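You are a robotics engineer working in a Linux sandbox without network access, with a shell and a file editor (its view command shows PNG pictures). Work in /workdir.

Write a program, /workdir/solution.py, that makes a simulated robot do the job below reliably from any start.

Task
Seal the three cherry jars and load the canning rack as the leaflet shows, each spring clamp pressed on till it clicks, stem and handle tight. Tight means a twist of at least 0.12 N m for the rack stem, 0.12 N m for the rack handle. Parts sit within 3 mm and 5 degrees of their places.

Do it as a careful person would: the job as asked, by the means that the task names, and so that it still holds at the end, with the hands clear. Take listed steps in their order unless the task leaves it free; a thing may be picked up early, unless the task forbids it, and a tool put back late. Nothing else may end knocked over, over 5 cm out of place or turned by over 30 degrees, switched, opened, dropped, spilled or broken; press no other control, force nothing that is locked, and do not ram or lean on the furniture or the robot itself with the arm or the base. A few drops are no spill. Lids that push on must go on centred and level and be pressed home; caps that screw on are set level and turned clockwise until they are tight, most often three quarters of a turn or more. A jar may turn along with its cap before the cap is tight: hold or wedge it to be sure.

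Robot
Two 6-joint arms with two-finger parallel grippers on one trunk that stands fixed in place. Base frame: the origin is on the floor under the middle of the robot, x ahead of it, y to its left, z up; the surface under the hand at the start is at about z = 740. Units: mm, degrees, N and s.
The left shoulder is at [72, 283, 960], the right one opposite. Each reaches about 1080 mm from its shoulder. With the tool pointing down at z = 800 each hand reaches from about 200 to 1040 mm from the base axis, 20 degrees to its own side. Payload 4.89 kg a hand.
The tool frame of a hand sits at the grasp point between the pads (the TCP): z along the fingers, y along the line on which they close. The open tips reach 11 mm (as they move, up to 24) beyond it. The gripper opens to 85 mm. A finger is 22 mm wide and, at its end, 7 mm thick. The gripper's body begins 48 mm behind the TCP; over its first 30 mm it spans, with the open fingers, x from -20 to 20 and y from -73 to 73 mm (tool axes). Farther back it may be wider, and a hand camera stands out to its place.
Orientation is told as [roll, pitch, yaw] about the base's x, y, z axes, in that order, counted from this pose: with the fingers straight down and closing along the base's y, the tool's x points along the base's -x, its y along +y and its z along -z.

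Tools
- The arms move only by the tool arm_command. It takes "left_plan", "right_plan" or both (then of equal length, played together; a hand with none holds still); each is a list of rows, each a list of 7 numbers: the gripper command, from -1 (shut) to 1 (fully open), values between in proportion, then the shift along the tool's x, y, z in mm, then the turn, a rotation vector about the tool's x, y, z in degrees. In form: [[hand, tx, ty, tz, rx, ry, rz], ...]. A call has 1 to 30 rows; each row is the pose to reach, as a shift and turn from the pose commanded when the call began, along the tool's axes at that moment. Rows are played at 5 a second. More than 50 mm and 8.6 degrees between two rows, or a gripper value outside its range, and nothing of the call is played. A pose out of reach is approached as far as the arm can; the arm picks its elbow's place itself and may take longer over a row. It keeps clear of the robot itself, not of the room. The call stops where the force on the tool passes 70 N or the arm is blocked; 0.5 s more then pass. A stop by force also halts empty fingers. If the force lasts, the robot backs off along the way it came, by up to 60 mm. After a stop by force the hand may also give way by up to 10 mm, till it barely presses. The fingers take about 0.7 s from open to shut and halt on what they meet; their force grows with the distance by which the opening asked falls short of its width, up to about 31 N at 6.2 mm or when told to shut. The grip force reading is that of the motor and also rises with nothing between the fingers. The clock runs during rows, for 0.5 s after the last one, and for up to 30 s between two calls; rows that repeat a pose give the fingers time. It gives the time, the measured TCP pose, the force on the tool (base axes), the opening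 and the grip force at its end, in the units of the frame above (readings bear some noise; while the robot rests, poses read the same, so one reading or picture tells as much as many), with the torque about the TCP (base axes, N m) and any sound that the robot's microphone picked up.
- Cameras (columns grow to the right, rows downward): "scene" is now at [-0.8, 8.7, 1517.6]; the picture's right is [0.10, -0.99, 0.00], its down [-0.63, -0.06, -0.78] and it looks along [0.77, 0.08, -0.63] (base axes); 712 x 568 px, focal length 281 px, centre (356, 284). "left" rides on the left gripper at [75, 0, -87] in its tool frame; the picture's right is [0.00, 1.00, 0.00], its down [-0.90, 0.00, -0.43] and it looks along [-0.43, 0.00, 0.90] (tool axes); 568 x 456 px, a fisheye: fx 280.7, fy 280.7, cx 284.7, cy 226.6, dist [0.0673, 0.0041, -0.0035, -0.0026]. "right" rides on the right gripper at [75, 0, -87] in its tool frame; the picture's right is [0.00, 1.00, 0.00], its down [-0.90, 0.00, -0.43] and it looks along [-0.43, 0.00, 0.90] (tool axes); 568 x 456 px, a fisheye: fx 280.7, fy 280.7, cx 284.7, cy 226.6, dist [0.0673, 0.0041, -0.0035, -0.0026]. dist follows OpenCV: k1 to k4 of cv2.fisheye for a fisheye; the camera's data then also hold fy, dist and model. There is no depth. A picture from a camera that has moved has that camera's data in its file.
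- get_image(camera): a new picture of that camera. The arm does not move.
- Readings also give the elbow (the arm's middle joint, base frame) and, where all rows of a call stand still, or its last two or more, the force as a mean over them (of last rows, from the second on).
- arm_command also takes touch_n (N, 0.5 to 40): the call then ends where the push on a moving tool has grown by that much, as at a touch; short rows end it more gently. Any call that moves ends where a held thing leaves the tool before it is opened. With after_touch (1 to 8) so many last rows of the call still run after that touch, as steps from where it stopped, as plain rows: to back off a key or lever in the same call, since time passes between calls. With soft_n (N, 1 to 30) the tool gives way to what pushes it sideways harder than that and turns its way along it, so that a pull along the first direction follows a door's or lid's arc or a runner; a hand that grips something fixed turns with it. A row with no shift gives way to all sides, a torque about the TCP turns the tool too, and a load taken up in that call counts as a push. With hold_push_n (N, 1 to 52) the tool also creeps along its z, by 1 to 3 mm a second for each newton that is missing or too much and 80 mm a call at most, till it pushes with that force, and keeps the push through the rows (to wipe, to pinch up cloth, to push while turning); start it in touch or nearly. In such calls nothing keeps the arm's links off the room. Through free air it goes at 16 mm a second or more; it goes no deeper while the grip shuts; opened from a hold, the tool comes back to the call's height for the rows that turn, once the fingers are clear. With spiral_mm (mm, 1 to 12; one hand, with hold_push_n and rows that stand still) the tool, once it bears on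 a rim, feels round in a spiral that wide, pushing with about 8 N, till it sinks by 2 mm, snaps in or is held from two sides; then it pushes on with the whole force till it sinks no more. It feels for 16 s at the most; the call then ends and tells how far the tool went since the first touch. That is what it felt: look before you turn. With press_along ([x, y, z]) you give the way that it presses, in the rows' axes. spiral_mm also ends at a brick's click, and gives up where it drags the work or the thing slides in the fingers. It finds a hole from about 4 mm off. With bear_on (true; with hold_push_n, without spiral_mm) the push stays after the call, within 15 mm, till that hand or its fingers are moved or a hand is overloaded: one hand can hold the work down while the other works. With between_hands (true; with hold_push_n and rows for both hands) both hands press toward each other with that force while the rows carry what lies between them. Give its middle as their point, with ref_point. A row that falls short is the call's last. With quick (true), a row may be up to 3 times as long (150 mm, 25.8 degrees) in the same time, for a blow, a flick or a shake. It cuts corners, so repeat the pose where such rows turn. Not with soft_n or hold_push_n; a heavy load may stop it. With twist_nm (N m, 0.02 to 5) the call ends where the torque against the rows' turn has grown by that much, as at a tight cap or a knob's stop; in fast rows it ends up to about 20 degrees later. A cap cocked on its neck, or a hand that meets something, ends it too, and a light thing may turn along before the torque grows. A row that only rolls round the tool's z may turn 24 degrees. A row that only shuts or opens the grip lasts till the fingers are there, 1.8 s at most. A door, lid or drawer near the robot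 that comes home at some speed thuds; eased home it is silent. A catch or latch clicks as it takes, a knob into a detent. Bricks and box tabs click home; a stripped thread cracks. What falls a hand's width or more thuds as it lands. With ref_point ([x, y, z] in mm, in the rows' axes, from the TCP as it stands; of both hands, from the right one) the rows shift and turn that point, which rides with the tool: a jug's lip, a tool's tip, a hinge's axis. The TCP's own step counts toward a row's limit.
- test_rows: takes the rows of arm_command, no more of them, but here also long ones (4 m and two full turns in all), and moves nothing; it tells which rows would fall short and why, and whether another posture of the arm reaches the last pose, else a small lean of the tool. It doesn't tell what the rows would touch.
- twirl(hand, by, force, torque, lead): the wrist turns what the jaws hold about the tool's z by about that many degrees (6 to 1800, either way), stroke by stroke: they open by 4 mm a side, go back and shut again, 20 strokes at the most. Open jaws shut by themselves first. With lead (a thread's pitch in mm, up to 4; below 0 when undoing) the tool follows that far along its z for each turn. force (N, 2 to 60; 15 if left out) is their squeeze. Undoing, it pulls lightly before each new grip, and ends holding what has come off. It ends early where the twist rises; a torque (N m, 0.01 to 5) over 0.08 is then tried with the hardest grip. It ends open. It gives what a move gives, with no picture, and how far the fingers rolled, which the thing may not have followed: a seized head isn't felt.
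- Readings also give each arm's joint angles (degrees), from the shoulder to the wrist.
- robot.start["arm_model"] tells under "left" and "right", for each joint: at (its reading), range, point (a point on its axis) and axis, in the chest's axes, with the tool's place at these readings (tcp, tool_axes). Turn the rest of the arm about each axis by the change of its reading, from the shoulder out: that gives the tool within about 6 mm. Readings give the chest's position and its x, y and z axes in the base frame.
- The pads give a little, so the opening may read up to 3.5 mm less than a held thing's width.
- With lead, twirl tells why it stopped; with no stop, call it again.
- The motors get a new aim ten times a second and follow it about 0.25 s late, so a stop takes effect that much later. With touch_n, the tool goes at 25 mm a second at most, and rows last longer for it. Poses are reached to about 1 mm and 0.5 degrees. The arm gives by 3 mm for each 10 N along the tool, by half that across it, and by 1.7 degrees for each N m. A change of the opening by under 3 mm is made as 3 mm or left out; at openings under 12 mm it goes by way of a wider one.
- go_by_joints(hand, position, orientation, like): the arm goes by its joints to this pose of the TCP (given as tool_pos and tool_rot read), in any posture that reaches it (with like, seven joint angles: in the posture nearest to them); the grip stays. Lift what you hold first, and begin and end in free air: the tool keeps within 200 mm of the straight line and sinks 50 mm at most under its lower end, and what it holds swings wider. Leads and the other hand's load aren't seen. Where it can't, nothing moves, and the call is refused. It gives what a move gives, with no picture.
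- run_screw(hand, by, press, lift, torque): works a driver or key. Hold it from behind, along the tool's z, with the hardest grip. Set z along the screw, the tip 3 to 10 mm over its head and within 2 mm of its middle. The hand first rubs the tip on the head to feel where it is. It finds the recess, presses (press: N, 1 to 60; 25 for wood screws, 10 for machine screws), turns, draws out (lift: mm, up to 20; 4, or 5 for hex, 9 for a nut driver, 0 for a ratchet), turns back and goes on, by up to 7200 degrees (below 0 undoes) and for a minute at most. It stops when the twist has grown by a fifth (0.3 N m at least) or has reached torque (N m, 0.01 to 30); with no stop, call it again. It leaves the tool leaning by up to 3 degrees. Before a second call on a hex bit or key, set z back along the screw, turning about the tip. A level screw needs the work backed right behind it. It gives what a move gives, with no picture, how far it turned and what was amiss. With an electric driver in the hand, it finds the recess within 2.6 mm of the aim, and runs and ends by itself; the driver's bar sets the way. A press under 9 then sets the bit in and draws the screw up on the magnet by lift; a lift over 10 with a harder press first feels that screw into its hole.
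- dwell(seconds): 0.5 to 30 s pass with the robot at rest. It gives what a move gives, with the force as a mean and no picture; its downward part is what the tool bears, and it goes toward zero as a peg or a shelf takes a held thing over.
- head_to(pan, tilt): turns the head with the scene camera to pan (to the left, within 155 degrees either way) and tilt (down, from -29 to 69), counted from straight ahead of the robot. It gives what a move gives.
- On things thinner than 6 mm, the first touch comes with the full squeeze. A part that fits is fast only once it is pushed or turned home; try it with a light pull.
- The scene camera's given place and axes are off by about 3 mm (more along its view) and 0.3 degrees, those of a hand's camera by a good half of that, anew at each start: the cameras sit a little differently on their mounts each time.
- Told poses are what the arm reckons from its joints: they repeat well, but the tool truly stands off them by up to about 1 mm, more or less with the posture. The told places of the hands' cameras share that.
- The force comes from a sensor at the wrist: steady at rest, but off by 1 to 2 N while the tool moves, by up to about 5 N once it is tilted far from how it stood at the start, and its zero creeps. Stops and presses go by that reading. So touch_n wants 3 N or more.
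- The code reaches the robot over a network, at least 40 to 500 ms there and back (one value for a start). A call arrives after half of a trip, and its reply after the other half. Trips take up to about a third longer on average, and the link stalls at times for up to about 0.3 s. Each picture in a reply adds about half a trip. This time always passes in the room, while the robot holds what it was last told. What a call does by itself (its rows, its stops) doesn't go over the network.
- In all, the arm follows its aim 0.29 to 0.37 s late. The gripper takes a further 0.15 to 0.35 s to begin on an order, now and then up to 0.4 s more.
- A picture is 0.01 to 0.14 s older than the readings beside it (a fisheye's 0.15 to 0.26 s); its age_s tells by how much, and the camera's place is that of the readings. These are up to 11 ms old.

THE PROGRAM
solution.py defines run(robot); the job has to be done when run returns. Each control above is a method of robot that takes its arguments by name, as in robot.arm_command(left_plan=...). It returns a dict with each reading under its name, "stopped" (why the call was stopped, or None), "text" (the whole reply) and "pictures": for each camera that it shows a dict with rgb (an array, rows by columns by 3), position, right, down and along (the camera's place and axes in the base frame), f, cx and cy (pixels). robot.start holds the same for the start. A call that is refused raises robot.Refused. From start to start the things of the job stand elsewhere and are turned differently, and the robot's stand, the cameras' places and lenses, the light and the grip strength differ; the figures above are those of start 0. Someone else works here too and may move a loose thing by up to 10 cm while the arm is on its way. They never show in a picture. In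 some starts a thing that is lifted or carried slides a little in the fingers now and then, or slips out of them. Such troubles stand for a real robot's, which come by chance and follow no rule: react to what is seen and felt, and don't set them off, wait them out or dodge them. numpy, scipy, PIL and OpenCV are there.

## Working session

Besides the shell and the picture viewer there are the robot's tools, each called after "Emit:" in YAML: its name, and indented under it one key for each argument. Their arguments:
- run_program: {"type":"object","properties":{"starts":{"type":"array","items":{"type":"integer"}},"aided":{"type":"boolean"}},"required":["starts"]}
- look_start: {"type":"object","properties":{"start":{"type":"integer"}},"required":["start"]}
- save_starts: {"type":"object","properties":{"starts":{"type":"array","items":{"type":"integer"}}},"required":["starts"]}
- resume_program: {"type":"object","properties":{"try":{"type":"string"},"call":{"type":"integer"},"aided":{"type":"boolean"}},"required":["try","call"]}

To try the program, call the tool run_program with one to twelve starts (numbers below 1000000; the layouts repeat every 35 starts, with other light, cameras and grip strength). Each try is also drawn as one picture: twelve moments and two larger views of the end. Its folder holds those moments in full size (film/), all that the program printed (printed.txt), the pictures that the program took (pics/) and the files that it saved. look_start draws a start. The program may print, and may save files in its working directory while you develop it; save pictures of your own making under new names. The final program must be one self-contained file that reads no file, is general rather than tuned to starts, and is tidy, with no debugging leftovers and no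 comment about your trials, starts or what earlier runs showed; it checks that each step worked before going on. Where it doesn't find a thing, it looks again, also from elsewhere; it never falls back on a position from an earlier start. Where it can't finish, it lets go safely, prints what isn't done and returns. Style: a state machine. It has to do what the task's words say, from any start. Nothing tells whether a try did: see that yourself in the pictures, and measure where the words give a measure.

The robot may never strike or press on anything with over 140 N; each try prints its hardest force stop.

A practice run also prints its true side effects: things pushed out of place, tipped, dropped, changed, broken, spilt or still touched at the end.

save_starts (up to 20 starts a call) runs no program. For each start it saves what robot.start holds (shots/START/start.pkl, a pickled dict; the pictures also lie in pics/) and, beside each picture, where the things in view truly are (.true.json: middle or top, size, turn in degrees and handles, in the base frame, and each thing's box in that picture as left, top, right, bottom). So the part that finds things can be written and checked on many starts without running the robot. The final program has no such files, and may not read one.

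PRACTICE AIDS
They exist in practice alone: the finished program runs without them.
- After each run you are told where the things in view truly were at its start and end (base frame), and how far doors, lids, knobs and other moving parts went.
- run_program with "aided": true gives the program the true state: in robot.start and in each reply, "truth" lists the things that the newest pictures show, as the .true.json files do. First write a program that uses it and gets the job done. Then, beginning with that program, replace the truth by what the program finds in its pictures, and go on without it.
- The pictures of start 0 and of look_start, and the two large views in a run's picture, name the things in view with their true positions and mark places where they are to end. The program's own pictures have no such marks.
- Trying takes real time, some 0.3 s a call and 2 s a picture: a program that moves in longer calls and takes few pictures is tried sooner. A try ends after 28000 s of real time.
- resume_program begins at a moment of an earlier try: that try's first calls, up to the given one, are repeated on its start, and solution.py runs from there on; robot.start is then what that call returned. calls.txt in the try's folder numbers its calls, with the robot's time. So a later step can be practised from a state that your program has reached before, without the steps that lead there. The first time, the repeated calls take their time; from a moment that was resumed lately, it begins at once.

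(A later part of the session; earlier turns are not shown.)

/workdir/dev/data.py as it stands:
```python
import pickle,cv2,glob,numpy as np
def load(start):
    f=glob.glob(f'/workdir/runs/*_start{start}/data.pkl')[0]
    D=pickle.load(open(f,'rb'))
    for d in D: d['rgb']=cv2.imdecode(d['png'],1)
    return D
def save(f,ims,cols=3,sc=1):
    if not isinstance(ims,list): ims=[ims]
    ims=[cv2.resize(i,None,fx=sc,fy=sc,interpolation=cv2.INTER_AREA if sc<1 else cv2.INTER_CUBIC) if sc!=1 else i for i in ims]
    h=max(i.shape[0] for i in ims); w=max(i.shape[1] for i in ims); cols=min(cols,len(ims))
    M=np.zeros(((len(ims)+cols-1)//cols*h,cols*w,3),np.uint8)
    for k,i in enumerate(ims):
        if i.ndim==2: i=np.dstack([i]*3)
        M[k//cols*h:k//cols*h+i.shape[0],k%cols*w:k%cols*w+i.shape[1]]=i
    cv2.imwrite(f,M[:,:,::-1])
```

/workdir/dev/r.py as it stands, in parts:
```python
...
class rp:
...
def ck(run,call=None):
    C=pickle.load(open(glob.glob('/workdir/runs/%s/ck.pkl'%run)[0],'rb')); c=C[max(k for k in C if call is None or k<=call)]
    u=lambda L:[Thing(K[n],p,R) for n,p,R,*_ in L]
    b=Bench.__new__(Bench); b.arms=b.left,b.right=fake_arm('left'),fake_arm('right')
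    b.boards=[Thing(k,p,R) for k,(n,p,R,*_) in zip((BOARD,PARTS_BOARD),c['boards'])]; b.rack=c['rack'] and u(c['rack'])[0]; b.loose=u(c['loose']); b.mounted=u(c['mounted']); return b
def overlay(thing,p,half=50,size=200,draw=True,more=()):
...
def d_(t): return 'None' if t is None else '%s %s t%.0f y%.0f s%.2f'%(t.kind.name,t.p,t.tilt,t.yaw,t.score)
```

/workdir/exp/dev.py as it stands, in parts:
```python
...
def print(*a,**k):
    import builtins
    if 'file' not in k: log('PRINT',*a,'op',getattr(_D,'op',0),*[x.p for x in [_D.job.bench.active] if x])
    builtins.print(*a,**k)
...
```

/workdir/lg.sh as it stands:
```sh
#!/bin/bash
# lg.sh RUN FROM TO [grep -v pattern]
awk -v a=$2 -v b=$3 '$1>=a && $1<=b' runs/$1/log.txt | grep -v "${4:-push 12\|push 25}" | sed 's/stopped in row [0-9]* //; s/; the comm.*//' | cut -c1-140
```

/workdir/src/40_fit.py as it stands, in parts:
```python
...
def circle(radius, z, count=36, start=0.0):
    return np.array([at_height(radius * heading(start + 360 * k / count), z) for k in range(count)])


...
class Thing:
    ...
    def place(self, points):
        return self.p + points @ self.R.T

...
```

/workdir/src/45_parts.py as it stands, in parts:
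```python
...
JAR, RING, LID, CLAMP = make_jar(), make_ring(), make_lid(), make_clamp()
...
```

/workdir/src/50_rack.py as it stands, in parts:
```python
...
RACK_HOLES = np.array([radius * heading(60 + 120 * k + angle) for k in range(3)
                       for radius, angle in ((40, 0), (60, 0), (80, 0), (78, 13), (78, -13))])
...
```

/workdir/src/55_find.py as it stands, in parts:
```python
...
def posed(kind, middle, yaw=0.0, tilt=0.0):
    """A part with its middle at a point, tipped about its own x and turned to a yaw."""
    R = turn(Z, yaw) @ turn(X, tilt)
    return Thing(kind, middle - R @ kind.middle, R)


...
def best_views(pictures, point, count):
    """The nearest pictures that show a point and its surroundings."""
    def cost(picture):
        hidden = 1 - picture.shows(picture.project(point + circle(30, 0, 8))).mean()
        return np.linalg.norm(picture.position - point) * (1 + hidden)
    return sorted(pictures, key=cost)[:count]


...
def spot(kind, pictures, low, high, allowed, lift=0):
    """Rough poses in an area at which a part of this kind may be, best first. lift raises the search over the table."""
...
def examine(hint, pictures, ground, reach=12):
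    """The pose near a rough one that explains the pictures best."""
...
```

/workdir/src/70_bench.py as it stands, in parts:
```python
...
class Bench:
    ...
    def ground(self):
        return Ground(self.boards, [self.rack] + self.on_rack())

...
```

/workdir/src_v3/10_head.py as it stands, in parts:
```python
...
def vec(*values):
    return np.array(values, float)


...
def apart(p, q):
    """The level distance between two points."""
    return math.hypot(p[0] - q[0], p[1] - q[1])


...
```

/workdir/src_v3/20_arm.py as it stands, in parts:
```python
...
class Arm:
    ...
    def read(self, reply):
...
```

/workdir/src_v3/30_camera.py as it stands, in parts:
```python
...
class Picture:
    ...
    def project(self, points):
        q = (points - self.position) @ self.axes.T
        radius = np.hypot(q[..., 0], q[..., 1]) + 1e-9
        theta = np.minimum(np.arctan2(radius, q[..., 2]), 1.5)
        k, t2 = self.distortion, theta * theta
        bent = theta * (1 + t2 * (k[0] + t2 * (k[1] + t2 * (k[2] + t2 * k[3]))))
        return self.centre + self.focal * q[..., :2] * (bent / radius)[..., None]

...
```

Emit:
run_program:
  starts: [90,91,92,93,94,95]
  aided: true

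```text
start 90: the program ran to its end; ended at 1414 s after 750 calls; force stops 0; side effects: none; picture: runs/028_start90/film.png
truly, at the start (base frame, mm): canning rack middle [770.0, 143.0, 752.0], turned -113.0 degrees; cherry jar middle [634.0, 539.0, 785.0], turned 127.0 degrees; rubber ring middle [665.0, 455.0, 757.0], turned 179.0 degrees; glass lid middle [668.0, 367.0, 753.0], turned -91.0 degrees; cherry jar middle [742.0, 549.0, 785.0], turned 0.0 degrees; rubber ring middle [765.0, 453.0, 757.0], turned 179.0 degrees; glass lid middle [749.0, 331.0, 753.0], turned -174.0 degrees; cherry jar middle [896.0, 597.0, 782.0], turned -132.0 degrees; rubber ring middle [865.0, 451.0, 757.0], turned 179.0 degrees; glass lid middle [834.0, 333.0, 753.0], turned -39.0 degrees; retainer wheel middle [694.0, -251.0, 754.0], turned 107.0 degrees; spring clamp middle [650.0, -82.0, 768.0], turned 110.0 degrees; spring clamp middle [759.0, -116.0, 755.0], turned 7.0 degrees; spring clamp middle [865.0, -132.0, 755.0], turned 63.0 degrees; rack stem middle [875.0, -60.0, 802.0], turned -90.0 degrees; rack handle middle [823.0, -62.0, 764.0], turned -3.0 degrees
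truly, at the end (base frame, mm): canning rack middle [550.0, 160.0, 752.0], turned -149.0 degrees; cherry jar middle [522.0, 208.0, 784.0], turned 89.0 degrees; rubber ring middle [520.0, 212.0, 814.0], turned 120.0 degrees; glass lid middle [522.0, 209.0, 821.0], turned -134.0 degrees; cherry jar middle [525.0, 112.0, 784.0], turned -51.0 degrees; rubber ring middle [522.0, 108.0, 814.0], turned -119.0 degrees; glass lid middle [525.0, 113.0, 821.0], turned 158.0 degrees; cherry jar middle [606.0, 162.0, 784.0], turned -169.0 degrees; rubber ring middle [611.0, 162.0, 814.0], turned 1.0 degrees; glass lid middle [606.0, 162.0, 821.0], turned -81.0 degrees; retainer wheel middle [694.0, -251.0, 754.0], turned 107.0 degrees; spring clamp middle [650.0, -82.0, 768.0], turned 110.0 degrees; spring clamp middle [759.0, -116.0, 755.0], turned 7.0 degrees; spring clamp middle [865.0, -132.0, 755.0], turned 63.0 degrees; rack stem middle [550.0, 160.0, 806.0], turned -68.0 degrees; rack handle middle [823.0, -62.0, 764.0], turned -3.0 degrees
Not done: putting the lids on, setting the clamps on, pressing the clamps home, putting the wheel on, setting the handle on, screwing the handle tight, checking the loaded rack

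start 91: the program ran to its end; ended at 2673 s after 1406 calls; force stops 0; side effects: none; picture: runs/028_start91/film.png
truly, at the start (base frame, mm): canning rack middle [799.0, -38.0, 752.0], turned 101.0 degrees; cherry jar middle [594.0, 377.0, 777.0], turned -103.0 degrees; rubber ring middle [721.0, 255.0, 757.0], turned 180.0 degrees; glass lid middle [736.0, 126.0, 753.0], turned -4.0 degrees; cherry jar middle [834.0, 364.0, 785.0], turned -31.0 degrees; rubber ring middle [821.0, 255.0, 757.0], turned 180.0 degrees; glass lid middle [834.0, 126.0, 753.0], turned 22.0 degrees; cherry jar middle [1035.0, 356.0, 767.0], turned 92.0 degrees; rubber ring middle [921.0, 255.0, 757.0], turned 180.0 degrees; glass lid middle [925.0, 167.0, 753.0], turned -90.0 degrees; retainer wheel middle [730.0, -452.0, 754.0], turned 162.0 degrees; spring clamp middle [659.0, -310.0, 751.0], turned -143.0 degrees; spring clamp middle [981.0, -300.0, 751.0], turned 58.0 degrees; spring clamp middle [872.0, -294.0, 755.0], turned 53.0 degrees; rack stem middle [925.0, -260.0, 802.0], turned -90.0 degrees; rack handle middle [868.0, -392.0, 764.0], turned 103.0 degrees
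truly, at the end (base frame, mm): canning rack middle [606.0, -42.0, 752.0], turned 90.0 degrees; cherry jar middle [578.0, -90.0, 784.0], turned 165.0 degrees; rubber ring middle [575.0, 9.0, 814.0], turned 125.0 degrees; glass lid middle [578.0, 6.0, 821.0], turned 107.0 degrees; cherry jar middle [578.0, 7.0, 784.0], turned -62.0 degrees; rubber ring middle [576.0, -93.0, 814.0], turned -119.0 degrees; glass lid middle [662.0, -43.0, 821.0], turned -13.0 degrees; cherry jar middle [661.0, -42.0, 784.0], turned -9.0 degrees; rubber ring middle [666.0, -42.0, 814.0], turned 0.0 degrees; glass lid middle [578.0, -90.0, 821.0], turned -73.0 degrees; retainer wheel middle [606.0, -41.0, 844.0], turned -154.0 degrees; spring clamp middle [578.0, 7.0, 820.0], turned -145.0 degrees; spring clamp middle [661.0, -42.0, 820.0], turned 30.0 degrees; spring clamp middle [578.0, -90.0, 820.0], turned 30.0 degrees; rack stem middle [606.0, -42.0, 806.0], turned -45.0 degrees; rack handle middle [606.0, -42.0, 867.0], turned 146.0 degrees

start 92: the program ran to its end; ended at 1634 s after 1066 calls; force stops 0; side effects: none; picture: runs/028_start92/film.png
truly, at the start (base frame, mm): canning rack middle [720.0, 134.0, 752.0], turned 81.0 degrees; cherry jar middle [459.0, 480.0, 777.0], turned -44.0 degrees; rubber ring middle [671.0, 455.0, 757.0], turned 180.0 degrees; glass lid middle [560.0, 547.0, 745.0], turned -73.0 degrees; cherry jar middle [776.0, 574.0, 785.0], turned 75.0 degrees; rubber ring middle [771.0, 455.0, 757.0], turned 180.0 degrees; glass lid middle [793.0, 317.0, 752.0], turned -27.0 degrees; cherry jar middle [914.0, 579.0, 785.0], turned -53.0 degrees; rubber ring middle [871.0, 455.0, 757.0], turned 180.0 degrees; glass lid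 middle [875.0, 367.0, 753.0], turned -90.0 degrees; retainer wheel middle [685.0, -218.0, 754.0], turned 171.0 degrees; spring clamp middle [682.0, -11.0, 755.0], turned 149.0 degrees; spring clamp middle [853.0, -133.0, 755.0], turned 167.0 degrees; spring clamp middle [781.0, -122.0, 755.0], turned -100.0 degrees; rack stem middle [875.0, -60.0, 802.0], turned -90.0 degrees; rack handle middle [784.0, -280.0, 757.0], turned -87.0 degrees
truly, at the end (base frame, mm): canning rack middle [555.0, 161.0, 752.0], turned 86.0 degrees; cherry jar middle [610.0, 156.0, 784.0], turned -111.0 degrees; rubber ring middle [523.0, 112.0, 814.0], turned -126.0 degrees; glass lid middle [525.0, 115.0, 821.0], turned -154.0 degrees; cherry jar middle [525.0, 116.0, 784.0], turned -13.0 degrees; rubber ring middle [615.0, 157.0, 814.0], turned 14.0 degrees; glass lid middle [610.0, 156.0, 826.0], turned 40.0 degrees; cherry jar middle [532.0, 210.0, 784.0], turned 11.0 degrees; rubber ring middle [582.0, 107.0, 755.0], turned -93.0 degrees; glass lid middle [532.0, 210.0, 820.0], turned -71.0 degrees; retainer wheel middle [685.0, -218.0, 754.0], turned 171.0 degrees; spring clamp middle [514.0, -142.0, 758.0], turned 162.0 degrees; spring clamp middle [501.0, -144.0, 747.0], turned 167.0 degrees; spring clamp middle [488.0, -255.0, 747.0], turned -100.0 degrees; rack stem middle [555.0, 161.0, 806.0], turned -74.0 degrees; rack handle middle [785.0, -280.0, 757.0], turned -88.0 degrees
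Not done: setting the clamps on, pressing the clamps home, putting the wheel on, setting the handle on, screwing the handle tight, checking the loaded rack

start 93: the program ran to its end; ended at 1495 s after 899 calls; force stops 0; side effects: none; picture: runs/028_start93/film.png
truly, at the start (base frame, mm): canning rack middle [833.0, 126.0, 752.0], turned -13.0 degrees; cherry jar middle [714.0, 503.0, 785.0], turned 157.0 degrees; rubber ring middle [721.0, 405.0, 757.0], turned 180.0 degrees; glass lid middle [725.0, 317.0, 753.0], turned -90.0 degrees; cherry jar middle [825.0, 490.0, 785.0], turned -90.0 degrees; rubber ring middle [821.0, 405.0, 757.0], turned 180.0 degrees; glass lid middle [825.0, 317.0, 753.0], turned -90.0 degrees; cherry jar middle [908.0, 523.0, 785.0], turned -29.0 degrees; rubber ring middle [921.0, 405.0, 757.0], turned 180.0 degrees; glass lid middle [898.0, 325.0, 753.0], turned 171.0 degrees; retainer wheel middle [716.0, -265.0, 754.0], turned 177.0 degrees; spring clamp middle [715.0, -87.0, 755.0], turned 179.0 degrees; spring clamp middle [840.0, -231.0, 755.0], turned 27.0 degrees; spring clamp middle [835.0, -302.0, 755.0], turned -8.0 degrees; rack stem middle [925.0, -110.0, 802.0], turned -90.0 degrees; rack handle middle [882.0, -57.0, 764.0], turned -19.0 degrees
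truly, at the end (base frame, mm): canning rack middle [603.0, 111.0, 752.0], turned -30.0 degrees; cherry jar middle [577.0, 64.0, 784.0], turned 101.0 degrees; rubber ring middle [574.0, 162.0, 814.0], turned 119.0 degrees; glass lid middle [576.0, 159.0, 821.0], turned -146.0 degrees; cherry jar middle [576.0, 158.0, 784.0], turned -126.0 degrees; rubber ring middle [575.0, 60.0, 814.0], turned -120.0 degrees; glass lid middle [577.0, 64.0, 820.0], turned -118.0 degrees; cherry jar middle [658.0, 111.0, 784.0], turned -67.0 degrees; rubber ring middle [662.0, 110.0, 814.0], turned 1.0 degrees; glass lid middle [578.0, 63.0, 831.0], turned 115.0 degrees; retainer wheel middle [716.0, -265.0, 754.0], turned 177.0 degrees; spring clamp middle [715.0, -87.0, 755.0], turned 179.0 degrees; spring clamp middle [840.0, -231.0, 755.0], turned 27.0 degrees; spring clamp middle [835.0, -302.0, 755.0], turned -8.0 degrees; rack stem middle [603.0, 111.0, 806.0], turned -64.0 degrees; rack handle middle [882.0, -57.0, 764.0], turned -19.0 degrees
Not done: putting the lids on, setting the clamps on, pressing the clamps home, putting the wheel on, setting the handle on, screwing the handle tight, checking the loaded rack

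start 94: the program ran to its end; ended at 1350 s after 904 calls; force stops 0; side effects: none; picture: runs/028_start94/film.png
truly, at the start (base frame, mm): canning rack middle [834.0, 61.0, 752.0], turned -79.0 degrees; cherry jar middle [726.0, 483.0, 785.0], turned -31.0 degrees; rubber ring middle [721.0, 355.0, 757.0], turned 180.0 degrees; glass lid middle [732.0, 228.0, 753.0], turned 45.0 degrees; cherry jar middle [812.0, 467.0, 785.0], turned -74.0 degrees; rubber ring middle [821.0, 355.0, 757.0], turned 180.0 degrees; glass lid middle [825.0, 267.0, 753.0], turned -90.0 degrees; cherry jar middle [973.0, 503.0, 781.0], turned 30.0 degrees; rubber ring middle [921.0, 355.0, 757.0], turned 180.0 degrees; glass lid middle [925.0, 267.0, 753.0], turned -90.0 degrees; retainer wheel middle [705.0, -347.0, 754.0], turned 12.0 degrees; spring clamp middle [761.0, -239.0, 755.0], turned 36.0 degrees; spring clamp middle [939.0, -271.0, 755.0], turned 143.0 degrees; spring clamp middle [879.0, -204.0, 755.0], turned -2.0 degrees; rack stem middle [925.0, -160.0, 802.0], turned -90.0 degrees; rack handle middle [926.0, -84.0, 757.0], turned 172.0 degrees
truly, at the end (base frame, mm): canning rack middle [605.0, 59.0, 752.0], turned -28.0 degrees; cherry jar middle [659.0, 60.0, 784.0], turned 32.0 degrees; rubber ring middle [577.0, 7.0, 814.0], turned -117.0 degrees; glass lid middle [579.0, 10.0, 820.0], turned 25.0 degrees; cherry jar middle [579.0, 10.0, 784.0], turned -156.0 degrees; rubber ring middle [663.0, 60.0, 814.0], turned 2.0 degrees; glass lid middle [579.0, 10.0, 831.0], turned -131.0 degrees; cherry jar middle [576.0, 105.0, 784.0], turned -2.0 degrees; rubber ring middle [574.0, 109.0, 814.0], turned 123.0 degrees; glass lid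 middle [925.0, 267.0, 753.0], turned -90.0 degrees; retainer wheel middle [705.0, -347.0, 754.0], turned 12.0 degrees; spring clamp middle [761.0, -239.0, 755.0], turned 36.0 degrees; spring clamp middle [939.0, -271.0, 755.0], turned 143.0 degrees; spring clamp middle [879.0, -204.0, 755.0], turned -2.0 degrees; rack stem middle [605.0, 59.0, 806.0], turned -68.0 degrees; rack handle middle [926.0, -84.0, 757.0], turned 172.0 degrees
Not done: putting the lids on, setting the clamps on, pressing the clamps home, putting the wheel on, setting the handle on, screwing the handle tight, checking the loaded rack

start 95: the program ran to its end; ended at 1449 s after 963 calls; force stops 0; side effects: none; picture: runs/028_start95/film.png
truly, at the start (base frame, mm): canning rack middle [793.0, 69.0, 752.0], turned 17.0 degrees; cherry jar middle [601.0, 438.0, 777.0], turned -97.0 degrees; rubber ring middle [721.0, 355.0, 757.0], turned 180.0 degrees; glass lid middle [725.0, 267.0, 753.0], turned -90.0 degrees; cherry jar middle [795.0, 453.0, 785.0], turned 58.0 degrees; rubber ring middle [821.0, 355.0, 757.0], turned 180.0 degrees; glass lid middle [825.0, 267.0, 753.0], turned -90.0 degrees; cherry jar middle [944.0, 468.0, 785.0], turned -179.0 degrees; rubber ring middle [921.0, 355.0, 757.0], turned 180.0 degrees; glass lid middle [925.0, 267.0, 753.0], turned -90.0 degrees; retainer wheel middle [733.0, -337.0, 754.0], turned -96.0 degrees; spring clamp middle [717.0, -112.0, 755.0], turned 9.0 degrees; spring clamp middle [860.0, -215.0, 755.0], turned 19.0 degrees; spring clamp middle [871.0, -140.0, 755.0], turned 93.0 degrees; rack stem middle [925.0, -160.0, 802.0], turned -90.0 degrees; rack handle middle [952.0, -450.0, 756.0], turned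 42.0 degrees
truly, at the end (base frame, mm): canning rack middle [604.0, 59.0, 752.0], turned -31.0 degrees; cherry jar middle [578.0, 108.0, 784.0], turned -136.0 degrees; rubber ring middle [576.0, 111.0, 814.0], turned 120.0 degrees; glass lid middle [578.0, 107.0, 821.0], turned -31.0 degrees; cherry jar middle [576.0, 13.0, 784.0], turned 15.0 degrees; rubber ring middle [573.0, 9.0, 814.0], turned -121.0 degrees; glass lid middle [660.0, 59.0, 821.0], turned -122.0 degrees; cherry jar middle [659.0, 58.0, 784.0], turned 109.0 degrees; rubber ring middle [663.0, 58.0, 814.0], turned -1.0 degrees; glass lid middle [576.0, 12.0, 821.0], turned -76.0 degrees; retainer wheel middle [733.0, -337.0, 754.0], turned -96.0 degrees; spring clamp middle [570.0, -233.0, 758.0], turned 50.0 degrees; spring clamp middle [747.0, -238.0, 766.0], turned 36.0 degrees; spring clamp middle [564.0, -233.0, 763.0], turned 91.0 degrees; rack stem middle [604.0, 59.0, 806.0], turned 119.0 degrees; rack handle middle [952.0, -450.0, 756.0], turned 42.0 degrees
Not done: setting the clamps on, pressing the clamps home, putting the wheel on, setting the handle on, screwing the handle tight, checking the loaded rack
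```

```bash
cd /workdir && for s in 90 91 92 93 94 95; do echo "--- $s"; grep 'DROP\|PRINT\|on rack\|doorstep\|locate with\|HEARD : th\|FAILED' runs/028_start$s/log.txt | sed 's/PRINT While//' | cut -c1-150; done
```

```text
--- 90
 108  doorstep NOT seen #38
 108  locate with load
 242  doorstep NOT seen #53
 242  locate with load
 316 DROP jar [515.8 452.  751.8] t0 y-9 s0.00 r 293 rack [550.6 160.7]
 317  seating the jars: dropped jar. op 55.3 [515.6 452.1 816.9]
 336  seating the jars: the left arm does not reach [978. 467. 982.]. op 55.3 [977.  466.2 948.7]
 337  seating the jars: the left arm does not reach [977. 466. 999.]. op 55.3 [975.2 465.9 958.9]
 618 DROP lid [607.9 162.3 838.6] t0 y-44 s0.00 r 57 rack [550.9 160.9]
 619  putting the lids on: dropped lid. op 55.6 [607.8 162.1 860.5]
 660  putting the lids on: there is no room to take the lid. op 55.6 [786.7 -77.7 831.2]
 677  putting the lids on: the left arm does not reach [978. 466. 982.]. op 55.6 [976.8 466.  948.7]
 678  putting the lids on: the left arm does not reach [977. 466. 999.]. op 55.6 [975.4 466.5 958.7]
 747  putting the lids on: no lid is to be found. op 55.6 [951.2 560.1 820.6]
 748 PRINT Not done: putting the lids on, setting the clamps on, pressing the clamps home, putting the wheel on, setting the handle on, screwing the h
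--- 91
 108 DROP stem [ 754.6 -143.2  779.9] t0 y21 s0.00 r 180 rack [606.2 -41.5]
 109  setting the stem on the rack: dropped stem. op 20.0 [ 754.4 -143.2  857.7]
 228 DROP jar [602.1 137.9 780.1] t0 y-45 s0.00 r 180 rack [607.  -41.8]
 229  seating the jars: dropped jar. op 54.8 [602.1 137.9 844.9]
 571  doorstep NOT seen #117
 571  locate with load
 617   HEARD : thud
 617 DROP lid [751.3  64.5 874.2] t0 y-30 s0.00 r 179 rack [606.8 -41.8]
 618  putting the lids on: dropped lid. op 55.7 [751.4  64.4 895.8]
 729  setting the clamps on: the fingers did not close on the clamp. op 0.0 [ 647.  -295.6  772.2]
 773 DROP clamp [ 554.2 -438.   747.4] t90 y40 s0.00 r 414 rack [606.2 -41.4]
 774  setting the clamps on: dropped clamp. op 6.4 [ 571.8 -459.6  766.9]
 814 DROP clamp [ 761.  -281.7  805.4] t90 y55 s0.00 r 306 rack [605.8 -41.4]
 815  setting the clamps on: dropped clamp. op 3.2 [ 755.  -312.4  824.4]
1146  doorstep NOT seen #243
1146  locate with load
1149 DROP wheel [605.6 -42.4 878.3] t0 y30 s0.00 r 1 rack [605.8 -41.8]
1150  putting the wheel on: dropped wheel. op 24.1 [605.9 -41.8 908. ]
1189 on rack #256-262 wheel wheel [611.3  -7.9 832.7] t16 y30 s0.69
1260 DROP handle [ 737.8 -219.6  788.3] t0 y33 s0.00 r 222 rack [606.  -41.6]
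1261  setting the handle on: dropped handle. op 39.7 [ 737.6 -220.5  825.3]
--- 92
  61  setting the rack within reach: the rack slipped out of the fingers. op 7.4 [593.5 154.  800.4]
 127  doorstep NOT seen #40
 127  locate with load
 259 DROP jar [483.5 398.3 784.6] t0 y-56 s0.00 r 248 rack [555.2 160.8]
 260  seating the jars: dropped jar. op 55.8 [482.9 399.4 848.9]
 302  doorstep NOT seen #71
 302  locate with load
 376  doorstep NOT seen #86
 376  locate with load
 548 DROP lid [523.9 115.6 872.4] t0 y-35 s0.00 r 55 rack [555.4 160.7]
 549  putting the lids on: dropped lid. op 56.2 [524.  116.5 894.4]
 586  putting the lids on: the fingers did not close on the lid. op 25.7 [506.5 268.9 771. ]
 738  doorstep NOT seen #159
 738  locate with load
 778 DROP clamp [ 519.3 -134.9  739.6] t0 y170 s0.00 r 298 rack [554.2 161.4]
 779  setting the clamps on: dropped clamp. op 61.2 [ 515.8 -153.9  777.6]
 860 on rack #196-202 clamp None
 878  setting the clamps on: the clamp does not meet the table where it should. op 61.2 [ 520.4 -139.4  792.6]
 881  setting the clamps on: the clamp does not meet the table where it should. op 61.2 [ 519.6 -139.6  792.2]
1002  setting the clamps on: the fingers did not close on the clamp. op 0.0 [ 512.4 -105.3  764.6]
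1063  setting the clamps on: the fingers did not close on the clamp. op 0.0 [348.1 227.  787.7]
1064 PRINT Not done: setting the clamps on, pressing the clamps home, putting the wheel on, setting the handle on, screwing the handle tight, checking
--- 93
 103 DROP stem [750.1   7.4 813.9] t0 y-20 s0.00 r 180 rack [602.2 111. ]
 104  setting the stem on the rack: dropped stem. op 20.0 [749.5   7.7 892.7]
 221  seating the jars: the jar is no longer where it was. op 20.0 [763.3 503.2 883.8]
 341  doorstep NOT seen #86
 341  locate with load
 342   HEARD : thud
 342 DROP jar [710.9 255.3 900.3] t0 y-60 s0.00 r 180 rack [603.7 110.9]
 343  seating the jars: dropped jar. op 55.1 [710.4 255.3 965.5]
 627 DROP lid [577.8  63.9 838.7] t0 y-30 s0.00 r 54 rack [604.2 110.8]
 628  putting the lids on: dropped lid. op 55.9 [577.8  63.8 860.4]
 735  putting the lids on: the lid does not sit right. op 55.1 [601.4  18.  901.7]
 868  putting the lids on: the lid does not sit right. op 55.5 [621.7  89.1 901.8]
 896  putting the lids on: there is no room to take the lid. op 55.5 [949.7 298.2 825.5]
 897 PRINT Not done: putting the lids on, setting the clamps on, pressing the clamps home, putting the wheel on, setting the handle on, screwing the h
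--- 94
 108  doorstep NOT seen #38
 108  locate with load
 109 DROP stem [755.3 -43.8 804.8] t0 y22 s0.00 r 181 rack [606.1  59.6]
 110  setting the stem on the rack: dropped stem. op 20.0 [754.3 -42.6 882.8]
 285 DROP jar [668.7 277.4 798.4] t0 y-73 s0.00 r 228 rack [604.9  58.3]
 286  seating the jars: dropped jar. op 54.8 [668.2 277.4 864.3]
 604 DROP lid [578.1   9.6 839.5] t0 y-13 s0.00 r 56 rack [604.6  58.5]
 605  putting the lids on: dropped lid. op 55.1 [578.4   9.  861.6]
 707  putting the lids on: the lid does not sit right. op 55.9 [601.5 -36.4 902. ]
 817  putting the lids on: the lid does not sit right. op 55.6 [628.5  22.2 901.8]
 901  putting the lids on: the lid does not sit right. op 55.9 [586.8  60.3 901.9]
 902 PRINT Not done: putting the lids on, setting the clamps on, pressing the clamps home, putting the wheel on, setting the handle on, screwing the h
--- 95
 106 DROP stem [754.2 -41.7 813.5] t0 y20 s0.00 r 181 rack [604.5  59.1]
 107  setting the stem on the rack: dropped stem. op 20.1 [753.8 -41.4 891.8]
 167  locate with load
 339  doorstep NOT seen #77
 339  locate with load
 380  doorstep NOT seen #85
 380  locate with load
 381 DROP jar [719.1 197.3 900. ] t0 y-77 s0.00 r 180 rack [604.2  59.1]
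 382  seating the jars: dropped jar. op 54.7 [719.5 197.5 965.2]
 612 DROP lid [735.7 182.2 838.9] t0 y-16 s0.00 r 180 rack [604.4  59.1]
 613  putting the lids on: dropped lid. op 55.1 [735.9 182.4 860.6]
 753 DROP clamp [ 569.  -233.2  736.1] t0 y50 s0.00 r 296 rack [604.9  60.1]
 754  setting the clamps on: dropped clamp. op 61.6 [ 556.4 -222.3  767.1]
 794 on rack #174-180 clamp None
 806 DROP clamp [ 650.7 -219.8  782.2] t26 y45 s0.00 r 293 rack [605.2  60.1]
 807  setting the clamps on: dropped clamp. op 61.2 [ 646.2 -226.1  820.1]
 896  setting the clamps on: no clamp is to be found. op 61.2 [ 805.  -250.8  819.8]
 955  setting the clamps on: the clamp does not meet the table where it should. op 61.6 [ 564.2 -233.2  785.8]
 958  setting the clamps on: the clamp does not meet the table where it should. op 61.6 [ 564.4 -233.3  783.2]
 961 PRINT Not done: setting the clamps on, pressing the clamps home, putting the wheel on, setting the handle on, screwing the handle tight, checking
```

```bash
cd /workdir && ./lg.sh 028_start90 610 750 'push \|probe\|touch'; echo; ./lg.sh 028_start93 620 900 'push \|probe\|GRASP\|grasped'; echo;  ./lg.sh 028_start92 540 660 'push \|probe\|GRASP\|grasped'
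```

```text
 612  grasped op 55.6 err [ 0.4 -0.4 29.5]
 617 INSERT #123 lid [607.6 162.1 815. ] t0 y-44 s0.00 jar [-1.3 -2.4]
 618 DROP lid [607.9 162.3 838.6] t0 y-44 s0.00 r 57 rack [550.9 160.9]
 619 PRINT While putting the lids on: dropped lid. op 55.6 [607.8 162.1 860.5]
 620 == LIDS t 1186
 643 stock #125-134 
 658 stock #135-141 li41
 660  seen #142 lid [735.1 -78.2 753.3] t11 y3 s0.27
 660 PRINT While putting the lids on: there is no room to take the lid. op 55.6 [786.7 -77.7 831.2]
 661 == LIDS t 1256
 677 PRINT While putting the lids on: the left arm does not reach [978. 466. 982.]. op 55.6 [976.8 466.  948.7]
 678 PRINT While putting the lids on: the left arm does not reach [977. 466. 999.]. op 55.6 [975.4 466.5 958.7]
 678 == LIDS t 1284
 701 stock #150-159 
 719 stock #160-166 li38
 722  seen #167 NOT lid [734.4 -75.9 749.3] t14 y6 s0.38
 744 stock #168-177 li30
 747  seen #178 NOT lid [897.5 558.9 743.3] t9 y-1 s0.31
 747 PRINT While putting the lids on: no lid is to be found. op 55.6 [951.2 560.1 820.6]
 748 PRINT Not done: putting the lids on, setting the clamps on, pressing the clamps home, putting the wheel on, setting the handle on, scre
 750 END t 1413 pics 179 cpu 103

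 626 INSERT #138 lid [577.1  63.6 815. ] t0 y-30 s0.00 jar [-0.5  0.3]
 627 DROP lid [577.8  63.9 838.7] t0 y-30 s0.00 r 54 rack [604.2 110.8]
 628 PRINT While putting the lids on: dropped lid. op 55.9 [577.8  63.8 860.4]
 629 == LIDS t 1105
 653 stock #140-149 li72
 668 stock #150-156 li72 li39
 670  seen #157 lid [898.6 324.6 748. ] t0 y1 s0.64
 673  seen #158 lid [898.7 324.7 748. ] t0 y1 s0.66
 695 INSERT #160 lid [576.9  63.3 815. ] t0 y-60 s0.00 jar [-0.6  0.3]
 698   touch [577.1  63.4 826.4] short 16.4
 705   touch [577.1  62.3 826.4] short 16.4
 712   touch [576.7  64.  826.3] short 16.3
 724   touch [577.5  64.2 826.3] short 16.3
 729   touch [575.6  62.4 826.2] short 16.2
 729  release lid [575.6  62.4 826.2] t0 y-60 s0.00 lean 0 F [ 0.7 -0.1  0.9]
 735  confirm #162 lid seated 0.44 [ 0.5  1.1 -0.5] free 0.67 [-0.6 -0.  11.1] t6 dyaw 1 rack [603.9 110.7] 120
 735 PRINT While putting the lids on: the lid does not sit right. op 55.1 [601.4  18.  901.7]
 736 == LIDS t 1255
 767 stock #164-173 li66
 785 stock #174-180 li66 li46
 788  seen #181 lid [575.8  63.5 821. ] t0 y-1 s0.55
 791  seen #182 lid [576.4  63.1 824.7] t6 y6 s0.66
 801   touch [568.8 405.7 740.7] short 12.8
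 801  release lid [568.8 405.7 740.7] t0 y43 s0.00 lean 6 F [ 0.2 -0.3  0.8]
 807  seen #183 lid [569.8 405.3 740. ] t0 y43 s0.57
 810  seen #184 lid [570.1 405.5 740. ] t0 y45 s0.56
 831 INSERT #186 lid [577.2  63.4 815. ] t0 y15 s0.00 jar [-0.6 -0. ]
 843   touch [576.9  63.8 825.8] short 15.8
 846   touch [578.1  64.  826.1] short 16.1
 850   touch [576.3  62.7 826. ] short 16.0
 858   touch [576.7  64.4 826.1] short 16.1
 862   touch [578.1  62.9 826.3] short 16.3
 862  release lid [578.1  62.9 826.3] t0 y15 s0.00 lean 0 F [ 0.1 -0.7  0.8]
 868  confirm #188 lid seated 0.48 [1.1 1.3 2.9] free 0.68 [ 0.8 -0.4  9.6] t6 dyaw -1 rack [604.3 110.6] 120
 868 PRINT While putting the lids on: the lid does not sit right. op 55.5 [621.7  89.1 901.8]
 869 == LIDS t 1446
 894 stock #190-199 li67 li30
 896  seen #200 lid [960.6 246.7 740. ] t0 y-4 s0.26
 896 PRINT While putting the lids on: there is no room to take the lid. op 55.5 [949.7 298.2 825.5]
 897 PRINT Not done: putting the lids on, setting the clamps on, pressing the clamps home, putting the wheel on, setting the handle on, scre
 899 END t 1495 pics 201 cpu 126

 548 DROP lid [523.9 115.6 872.4] t0 y-35 s0.00 r 55 rack [555.4 160.7]
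 549 PRINT While putting the lids on: dropped lid. op 56.2 [524.  116.5 894.4]
 550 == LIDS t 881
 573 stock #119-128 li63 li54 li50
 575  seen #129 lid [507.2 266.4 746.6] t8 y4 s0.76
 580  seen #130 lid [506.9 266.1 747.4] t8 y8 s0.69
 582  seen #131 lid [506.6 266.1 747.7] t7 y10 s0.67
 586 PRINT While putting the lids on: the fingers did not close on the lid. op 25.7 [506.5 268.9 771. ]
 588 == LIDS t 934
 619 stock #133-142 li64 li60 li58
 622  seen #143 lid [560.1 546.7 740. ] t0 y1 s0.54
 625  seen #144 lid [560.2 546.6 740. ] t0 y1 s0.56
 637 INSERT #146 lid [524.5 114.4 815. ] t0 y-80 s0.00 jar [1.5 1.1]
 640   touch [525.  114.7 815.2] short 5.2
 640  release lid [525.  114.7 815.2] t0 y-79 s0.00 lean 0 F [ 0.4 -0.6  0.5]
 646  confirm #148 lid seated 0.65 [0.4 1.  0.7] free 0.65 [0.3 1.1 0.6] t3 dyaw -3 rack [555.1 160.6] -125
 646 == LIDS t 1014
 652  seen #150 lid [482.2 311.1 740. ] t0 y4 s0.79
 657  seen #151 lid [482.2 311.1 740. ] t0 y4 s0.73
```

```bash
cd /workdir && ./lg.sh 028_start92 755 1070 'push \|probe\|grasped'; echo; ./lg.sh 028_start95 725 965 'push \|probe\|grasped'; echo; ./lg.sh 028_start91 715 900 'push \|probe'
```

```text
 760  seen #165 clamp [671.1 -25.  755. ] t90 y148 s0.48
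 763  seen #166 clamp [671.2 -25.1 755. ] t90 y148 s0.48
 763 GRASP clamp hold 4 lean 35 cost 72 roll -25
 778 DROP clamp [ 519.3 -134.9  739.6] t0 y170 s0.00 r 298 rack [554.2 161.4]
 779 PRINT While setting the clamps on: dropped clamp. op 61.2 [ 515.8 -153.9  777.6]
 780 == CLAMP t 1190
 807 stock #168-177 wh66 ha49 cl47 cl34
 821 stock #178-184 wh66 ha49 cl47 cl34 cl47
 823  seen #185 NOT clamp [892.3 -81.3 755. ] t90 y-95 s0.48
 844 stock #186-195 wh68 ha59 cl47 cl39
 860 stock #196-202 wh68 ha59 cl47 cl39
 860 on rack #196-202 clamp None
 862  seen #203 clamp [ 846.8 -149.5  755. ] t90 y165 s0.53
 865  seen #204 clamp [ 847.1 -149.2  755. ] t90 y166 s0.49
 865 GRASP clamp hold 1 lean 0 cost 12 roll -65
 878   touch [ 517.7 -154.8  778.4] short 21.3
 878 PRINT While setting the clamps on: the clamp does not meet the table where it should. op 61.2 [ 520.4 -139.4  792.6]
 881   touch [ 517.1 -154.9  777.9] short 20.9
 881 PRINT While setting the clamps on: the clamp does not meet the table where it should. op 61.2 [ 519.6 -139.6  792.2]
 882   touch [ 516.7 -155.   777.9] short 35.7
 884 == CLAMP t 1350
 908 stock #206-215 wh70 ha66 cl59 cl43
 923 stock #216-222 wh70 ha66 cl59 cl43 cl38
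 925  seen #223 clamp [ 797.7 -124.5  755. ] t90 y-100 s0.46
 928  seen #224 clamp [ 797.9 -124.3  755. ] t90 y-99 s0.53
 928 GRASP clamp hold 3 lean 0 cost 20 roll 112
 946   touch [ 505.1 -258.   751.5] short 16.6
 946  release clamp [ 505.1 -258.   751.5] t90 y-100 s0.00 lean 1 F [-1.  -0.1  0.2]
 952  seen #225 NOT clamp [ 504.5 -151.7  749.2] t93 y93 s0.38
 976 stock #226-235 wh68 cl50 cl43
 992 stock #236-242 wh68 cl50 cl43 cl41
 995  seen #243 clamp [ 502.  -153.9  747. ] t90 y167 s0.52
 998  seen #244 clamp [ 502.1 -153.7  747. ] t90 y168 s0.55
 998 GRASP clamp hold 5 lean 45 cost 73 roll -35
1002 PRINT While setting the clamps on: the fingers did not close on the clamp. op 0.0 [ 512.4 -105.3  764.6]
1003 == CLAMP t 1534
1028 stock #246-255 wh67 ha59 cl52 cl37
1046 stock #256-262 wh67 ha59 cl52 cl37 cl45
1049  seen #263 clamp [352.2 228.2 740. ] t0 y87 s0.31
1052  seen #264 NOT clamp [352.2 228.2 740. ] t0 y87 s0.31
1055  seen #265 clamp [348.2 227.5 740. ] t0 y79 s0.29
1055 GRASP clamp hold 0 lean 0 cost 8 roll -24
1063 PRINT While setting the clamps on: the fingers did not close on the clamp. op 0.0 [348.1 227.  787.7]
1064 PRINT Not done: setting the clamps on, pressing the clamps home, putting the wheel on, setting the handle on, screwing the handle tight
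1066 END t 1634 pics 266 cpu 223

 734   touch [ 565.7 -213.1  748. ] short 13.2
 734  release clamp [ 565.7 -213.1  748. ] t90 y10 s0.00 lean 1 F [-1.2  0.1  0.1]
 740  seen #161 clamp [ 561.6 -232.   747. ] t90 y33 s0.51
 743  seen #162 clamp [ 561.4 -231.9  747. ] t90 y33 s0.52
 743 GRASP clamp hold 1 lean 45 cost 34 roll 36
 753 DROP clamp [ 569.  -233.2  736.1] t0 y50 s0.00 r 296 rack [604.9  60.1]
 754 PRINT While setting the clamps on: dropped clamp. op 61.6 [ 556.4 -222.3  767.1]
 755 == CLAMP t 1132
 779 stock #164-173 wh71 ha81 cl48 cl45
 794 stock #174-180 wh71 ha81 cl48 cl45
 794 on rack #174-180 clamp None
 796  seen #181 clamp [ 854.6 -197.8  755. ] t90 y19 s0.46
 799  seen #182 clamp [ 854.5 -197.2  755. ] t90 y19 s0.46
 799 GRASP clamp hold 1 lean 55 cost 39 roll 47
 806 DROP clamp [ 650.7 -219.8  782.2] t26 y45 s0.00 r 293 rack [605.2  60.1]
 807 PRINT While setting the clamps on: dropped clamp. op 61.2 [ 646.2 -226.1  820.1]
 808 == CLAMP t 1220
 831 stock #184-193 wh68 ha76 cl44 cl38
 849 stock #194-200 wh68 ha76 cl44 cl38 cl44
 852  seen #201 NOT clamp [829.5 359.8 756.3] t77 y-38 s0.44
 875 stock #202-211 wh65 ha68 cl40
 893 stock #212-218 wh65 ha68 cl40 cl49 cl35
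 896  seen #219 NOT clamp [ 761.3 -269.   750.3] t93 y-156 s0.50
 896 PRINT While setting the clamps on: no clamp is to be found. op 61.2 [ 805.  -250.8  819.8]
 897 == CLAMP t 1351
 921 stock #221-230 wh72 ha83 cl45
 936 stock #231-237 wh72 ha83 cl45 cl43 cl34
 939  seen #238 clamp [ 853.5 -139.4  755. ] t90 y90 s0.49
 942  seen #239 NOT clamp [ 853.5 -139.4  755. ] t90 y90 s0.49
 945  seen #240 clamp [ 853.5 -139.1  755. ] t90 y90 s0.42
 945 GRASP clamp hold 1 lean 0 cost 12 roll 10
 955   touch [ 549.2 -233.3  771.8] short 15.0
 955 PRINT While setting the clamps on: the clamp does not meet the table where it should. op 61.6 [ 564.2 -233.2  785.8]
 958   touch [ 549.4 -233.3  769.2] short 12.4
 958 PRINT While setting the clamps on: the clamp does not meet the table where it should. op 61.6 [ 564.4 -233.3  783.2]
 959   touch [ 549.1 -233.2  769.2] short 27.1
 961 PRINT Not done: setting the clamps on, pressing the clamps home, putting the wheel on, setting the handle on, screwing the handle tight
 963 END t 1449 pics 241 cpu 198

 722  seen #151 clamp [ 668.9 -324.4  751.1] t90 y-143 s0.51
 725  seen #152 clamp [ 669.1 -324.5  751.1] t90 y-144 s0.46
 725 GRASP clamp hold 2 lean 45 cost 75 roll 60
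 729 PRINT While setting the clamps on: the fingers did not close on the clamp. op 0.0 [ 647.  -295.6  772.2]
 730 == CLAMP t 1363
 754 stock #154-163 wh69 ha61 cl49 cl43 cl41
 757  seen #164 clamp [ 856.  -284.5  755. ] t90 y56 s0.32
 760  seen #165 clamp [ 857.  -284.4  755. ] t90 y55 s0.36
 763  seen #166 clamp [ 857.4 -284.1  755. ] t90 y54 s0.38
 763 GRASP clamp hold 3 lean 0 cost 20 roll -55
 768  grasped op 6.4 err [-0.6 -0.4 30. ]
 773 DROP clamp [ 554.2 -438.   747.4] t90 y40 s0.00 r 414 rack [606.2 -41.4]
 774 PRINT While setting the clamps on: dropped clamp. op 6.4 [ 571.8 -459.6  766.9]
 775 == CLAMP t 1451
 801 stock #168-177 wh73 ha68 cl53 cl51 cl43
 804  seen #178 clamp [ 966.  -290.8  752.6] t86 y58 s0.64
 807  seen #179 clamp [ 965.4 -290.9  751.4] t91 y59 s0.50
 807 GRASP clamp hold 6 lean 0 cost 47 roll 29
 812  grasped op 3.2 err [-0.1  0.2 30. ]
 814 DROP clamp [ 761.  -281.7  805.4] t90 y55 s0.00 r 306 rack [605.8 -41.4]
 815 PRINT While setting the clamps on: dropped clamp. op 3.2 [ 755.  -312.4  824.4]
 816 == CLAMP t 1533
 841 stock #181-190 wh72 ha65 cl53 cl37
 857 stock #191-197 wh72 ha65 cl53 cl37 cl38
 860  seen #198 clamp [ 662.6 -350.3  755.2] t92 y-134 s0.61
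 863  seen #199 clamp [ 662.9 -350.1  761.6] t114 y-134 s0.52
 865  seen #200 clamp [ 662.8 -349.6  761.8] t115 y-134 s0.48
 865 GRASP clamp hold 1 lean 20 cost 23 roll 43
 870  grasped op 61.2 err [-0.3 -0.  29.7]
 874   touch [ 577.3 -351.7  749.8] short 14.9
 874  release clamp [ 577.3 -351.7  749.8] t90 y-150 s0.00 lean 5 F [-0.8  0.   0.6]
 880  seen #201 clamp [ 577.1 -353.2  750.2] t89 y-150 s0.63
 883  seen #202 clamp [ 577.3 -353.7  747. ] t90 y-150 s0.44
 883 GRASP clamp hold 1 lean 35 cost 29 roll 66
 891  grasped op 61.2 err [-0.3  0.4 30.3]
 896   touch [ 567.6 -333.7  741.3] short 13.4
 896  release clamp [ 567.6 -333.7  741.3] t0 y170 s0.00 lean 55 F [-0.7 -0.7 -0.1]
```

```bash
cd /workdir/dev && cat > t23.py <<'E'
exec(open('r.py').read())
ims=[]
for run,rng,near in (('028_start92',range(168,185),(519,-135)),('028_start95',range(164,181),(569,-233)),('028_start95',range(184,201),(700,-230))):
    R=rp(run); P=[R[n] for n in rng]; b=ck(run,P[0].call); g=b.ground()
    T={}
    for p in P:
        for t in p.truth:
            if 'clamp' in t['name'] and apart(t['centre'],near)<100: T=t
    print(run,T['centre'],T['tilt'],T['yaw'],'board',b.boards[1].p)
    c=vec(*T['centre']); V=best_views(P,c,4)
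    for tl in (0,90):
        best=max((examine(posed(CLAMP,c,y,tl),V[:3],g) for y in range(0,360,30)),key=score_of); print('  ',d_(best))
        if tl==0 or best.score>keep.score: keep=best
    H=spot(CLAMP,P[:10],c-200,c+200,lambda q:np.ones(q.shape[:-1],bool))
    print('  hints',[(k,round(h.score,2),int(h.tilt)) for k,h in enumerate(H) if apart(h.middle,c)<25],[round(h.score,2) for h in H[:6]])
    ims+=[overlay(keep,v,70,300,False) for v in V]
save('/workdir/v/a.png',ims,4)
E
python3 t23.py
```

```text
028_start92 [521.0, -142.0, 758.0] 0 160.0 board [ 774.3 -134.4  740. ]
   clamp [ 519.8 -141.2  740. ] t0 y-20 s0.50
   clamp [ 523.6 -164.2  747.6] t83 y-167 s0.23
  hints [] [0.21, 0.2, 0.2, 0.19, 0.17, 0.15]
028_start95 [568.0, -233.0, 758.0] 0 49.0 board [ 824.  -233.4  739.8]
   clamp [ 568.8 -232.1  740. ] t0 y-131 s0.70
   clamp [ 583.3 -252.3  755. ] t93 y-132 s0.21
  hints [] [0.26, 0.22, 0.22, 0.21, 0.18, 0.18]
028_start95 [747.0, -238.0, 766.0] 180 36.0 board [ 824.  -233.4  739.8]
   clamp [ 750.1 -239.3  781.5] t180 y-143 s0.34
   clamp [ 759.1 -255.4  763.3] t94 y-146 s0.35
  hints [(2, 0.22, 0)] [0.29, 0.23, 0.22, 0.21, 0.18, 0.16]
```

View /workdir/v/a.png

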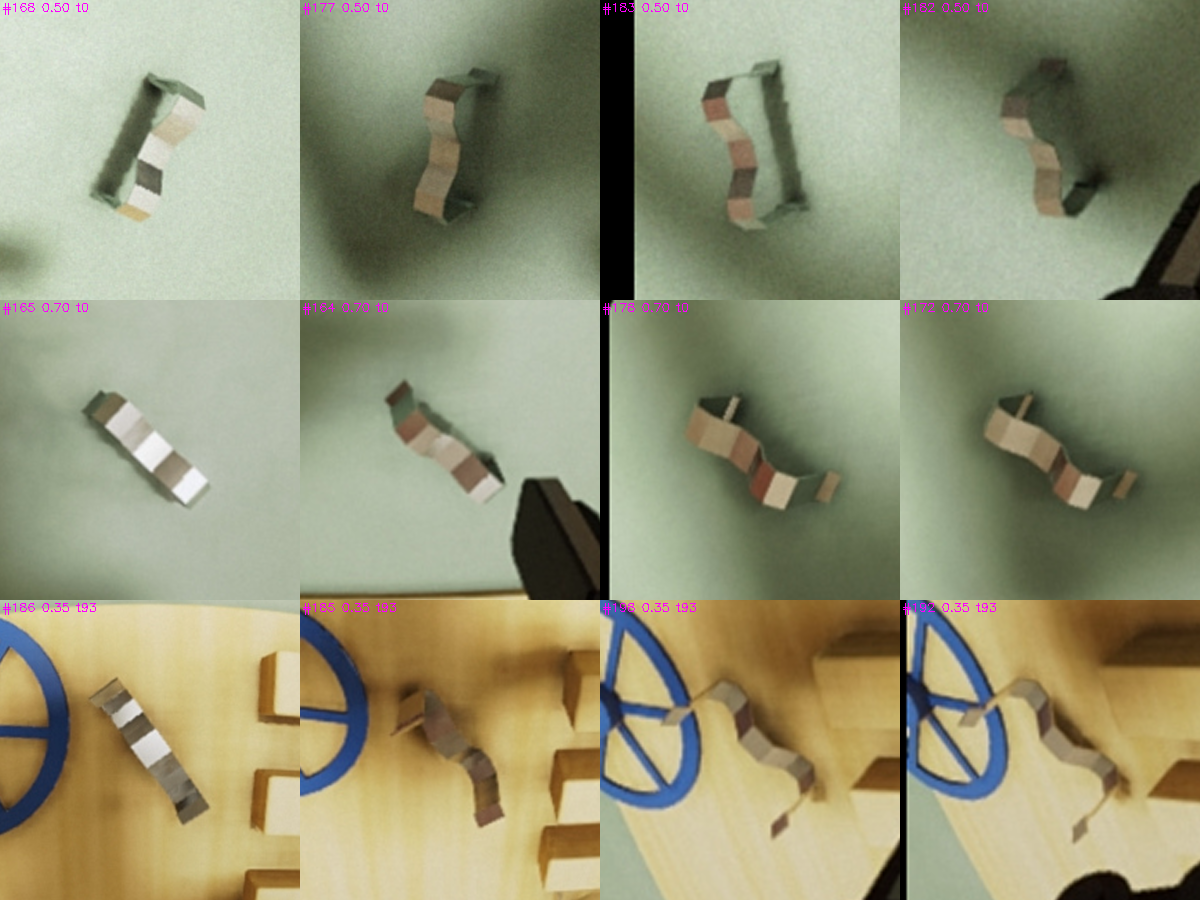

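```bash
cd /workdir/dev && cat > t24.py <<'E'
exec(open('r.py').read())
ims=[]
for run,ns in (('028_start90',(38,53)),('028_start91',(117,243)),('028_start92',(71,86,159)),('028_start93',(86,)),('028_start95',(77,))):
    R=rp(run)
    for n in ns:
        P=R[n]; b=ck(run,P.call); im=P.rgb.copy(); im[P.free==0]//=2
        for q in P.project(b.rack.place(RACK_HOLES)): cv2.circle(im,(int(q[0]),int(q[1])),2,(255,0,0),-1)
        for q in P.project(b.rack.place(circle(95,0,72))): cv2.circle(im,(int(q[0]),int(q[1])),1,(255,0,255),-1)
        ims.append(cv2.resize(im,(426,342)))
save('/workdir/v/a.png',ims,3)
E
python3 t24.py
```

```text
(no output)
```

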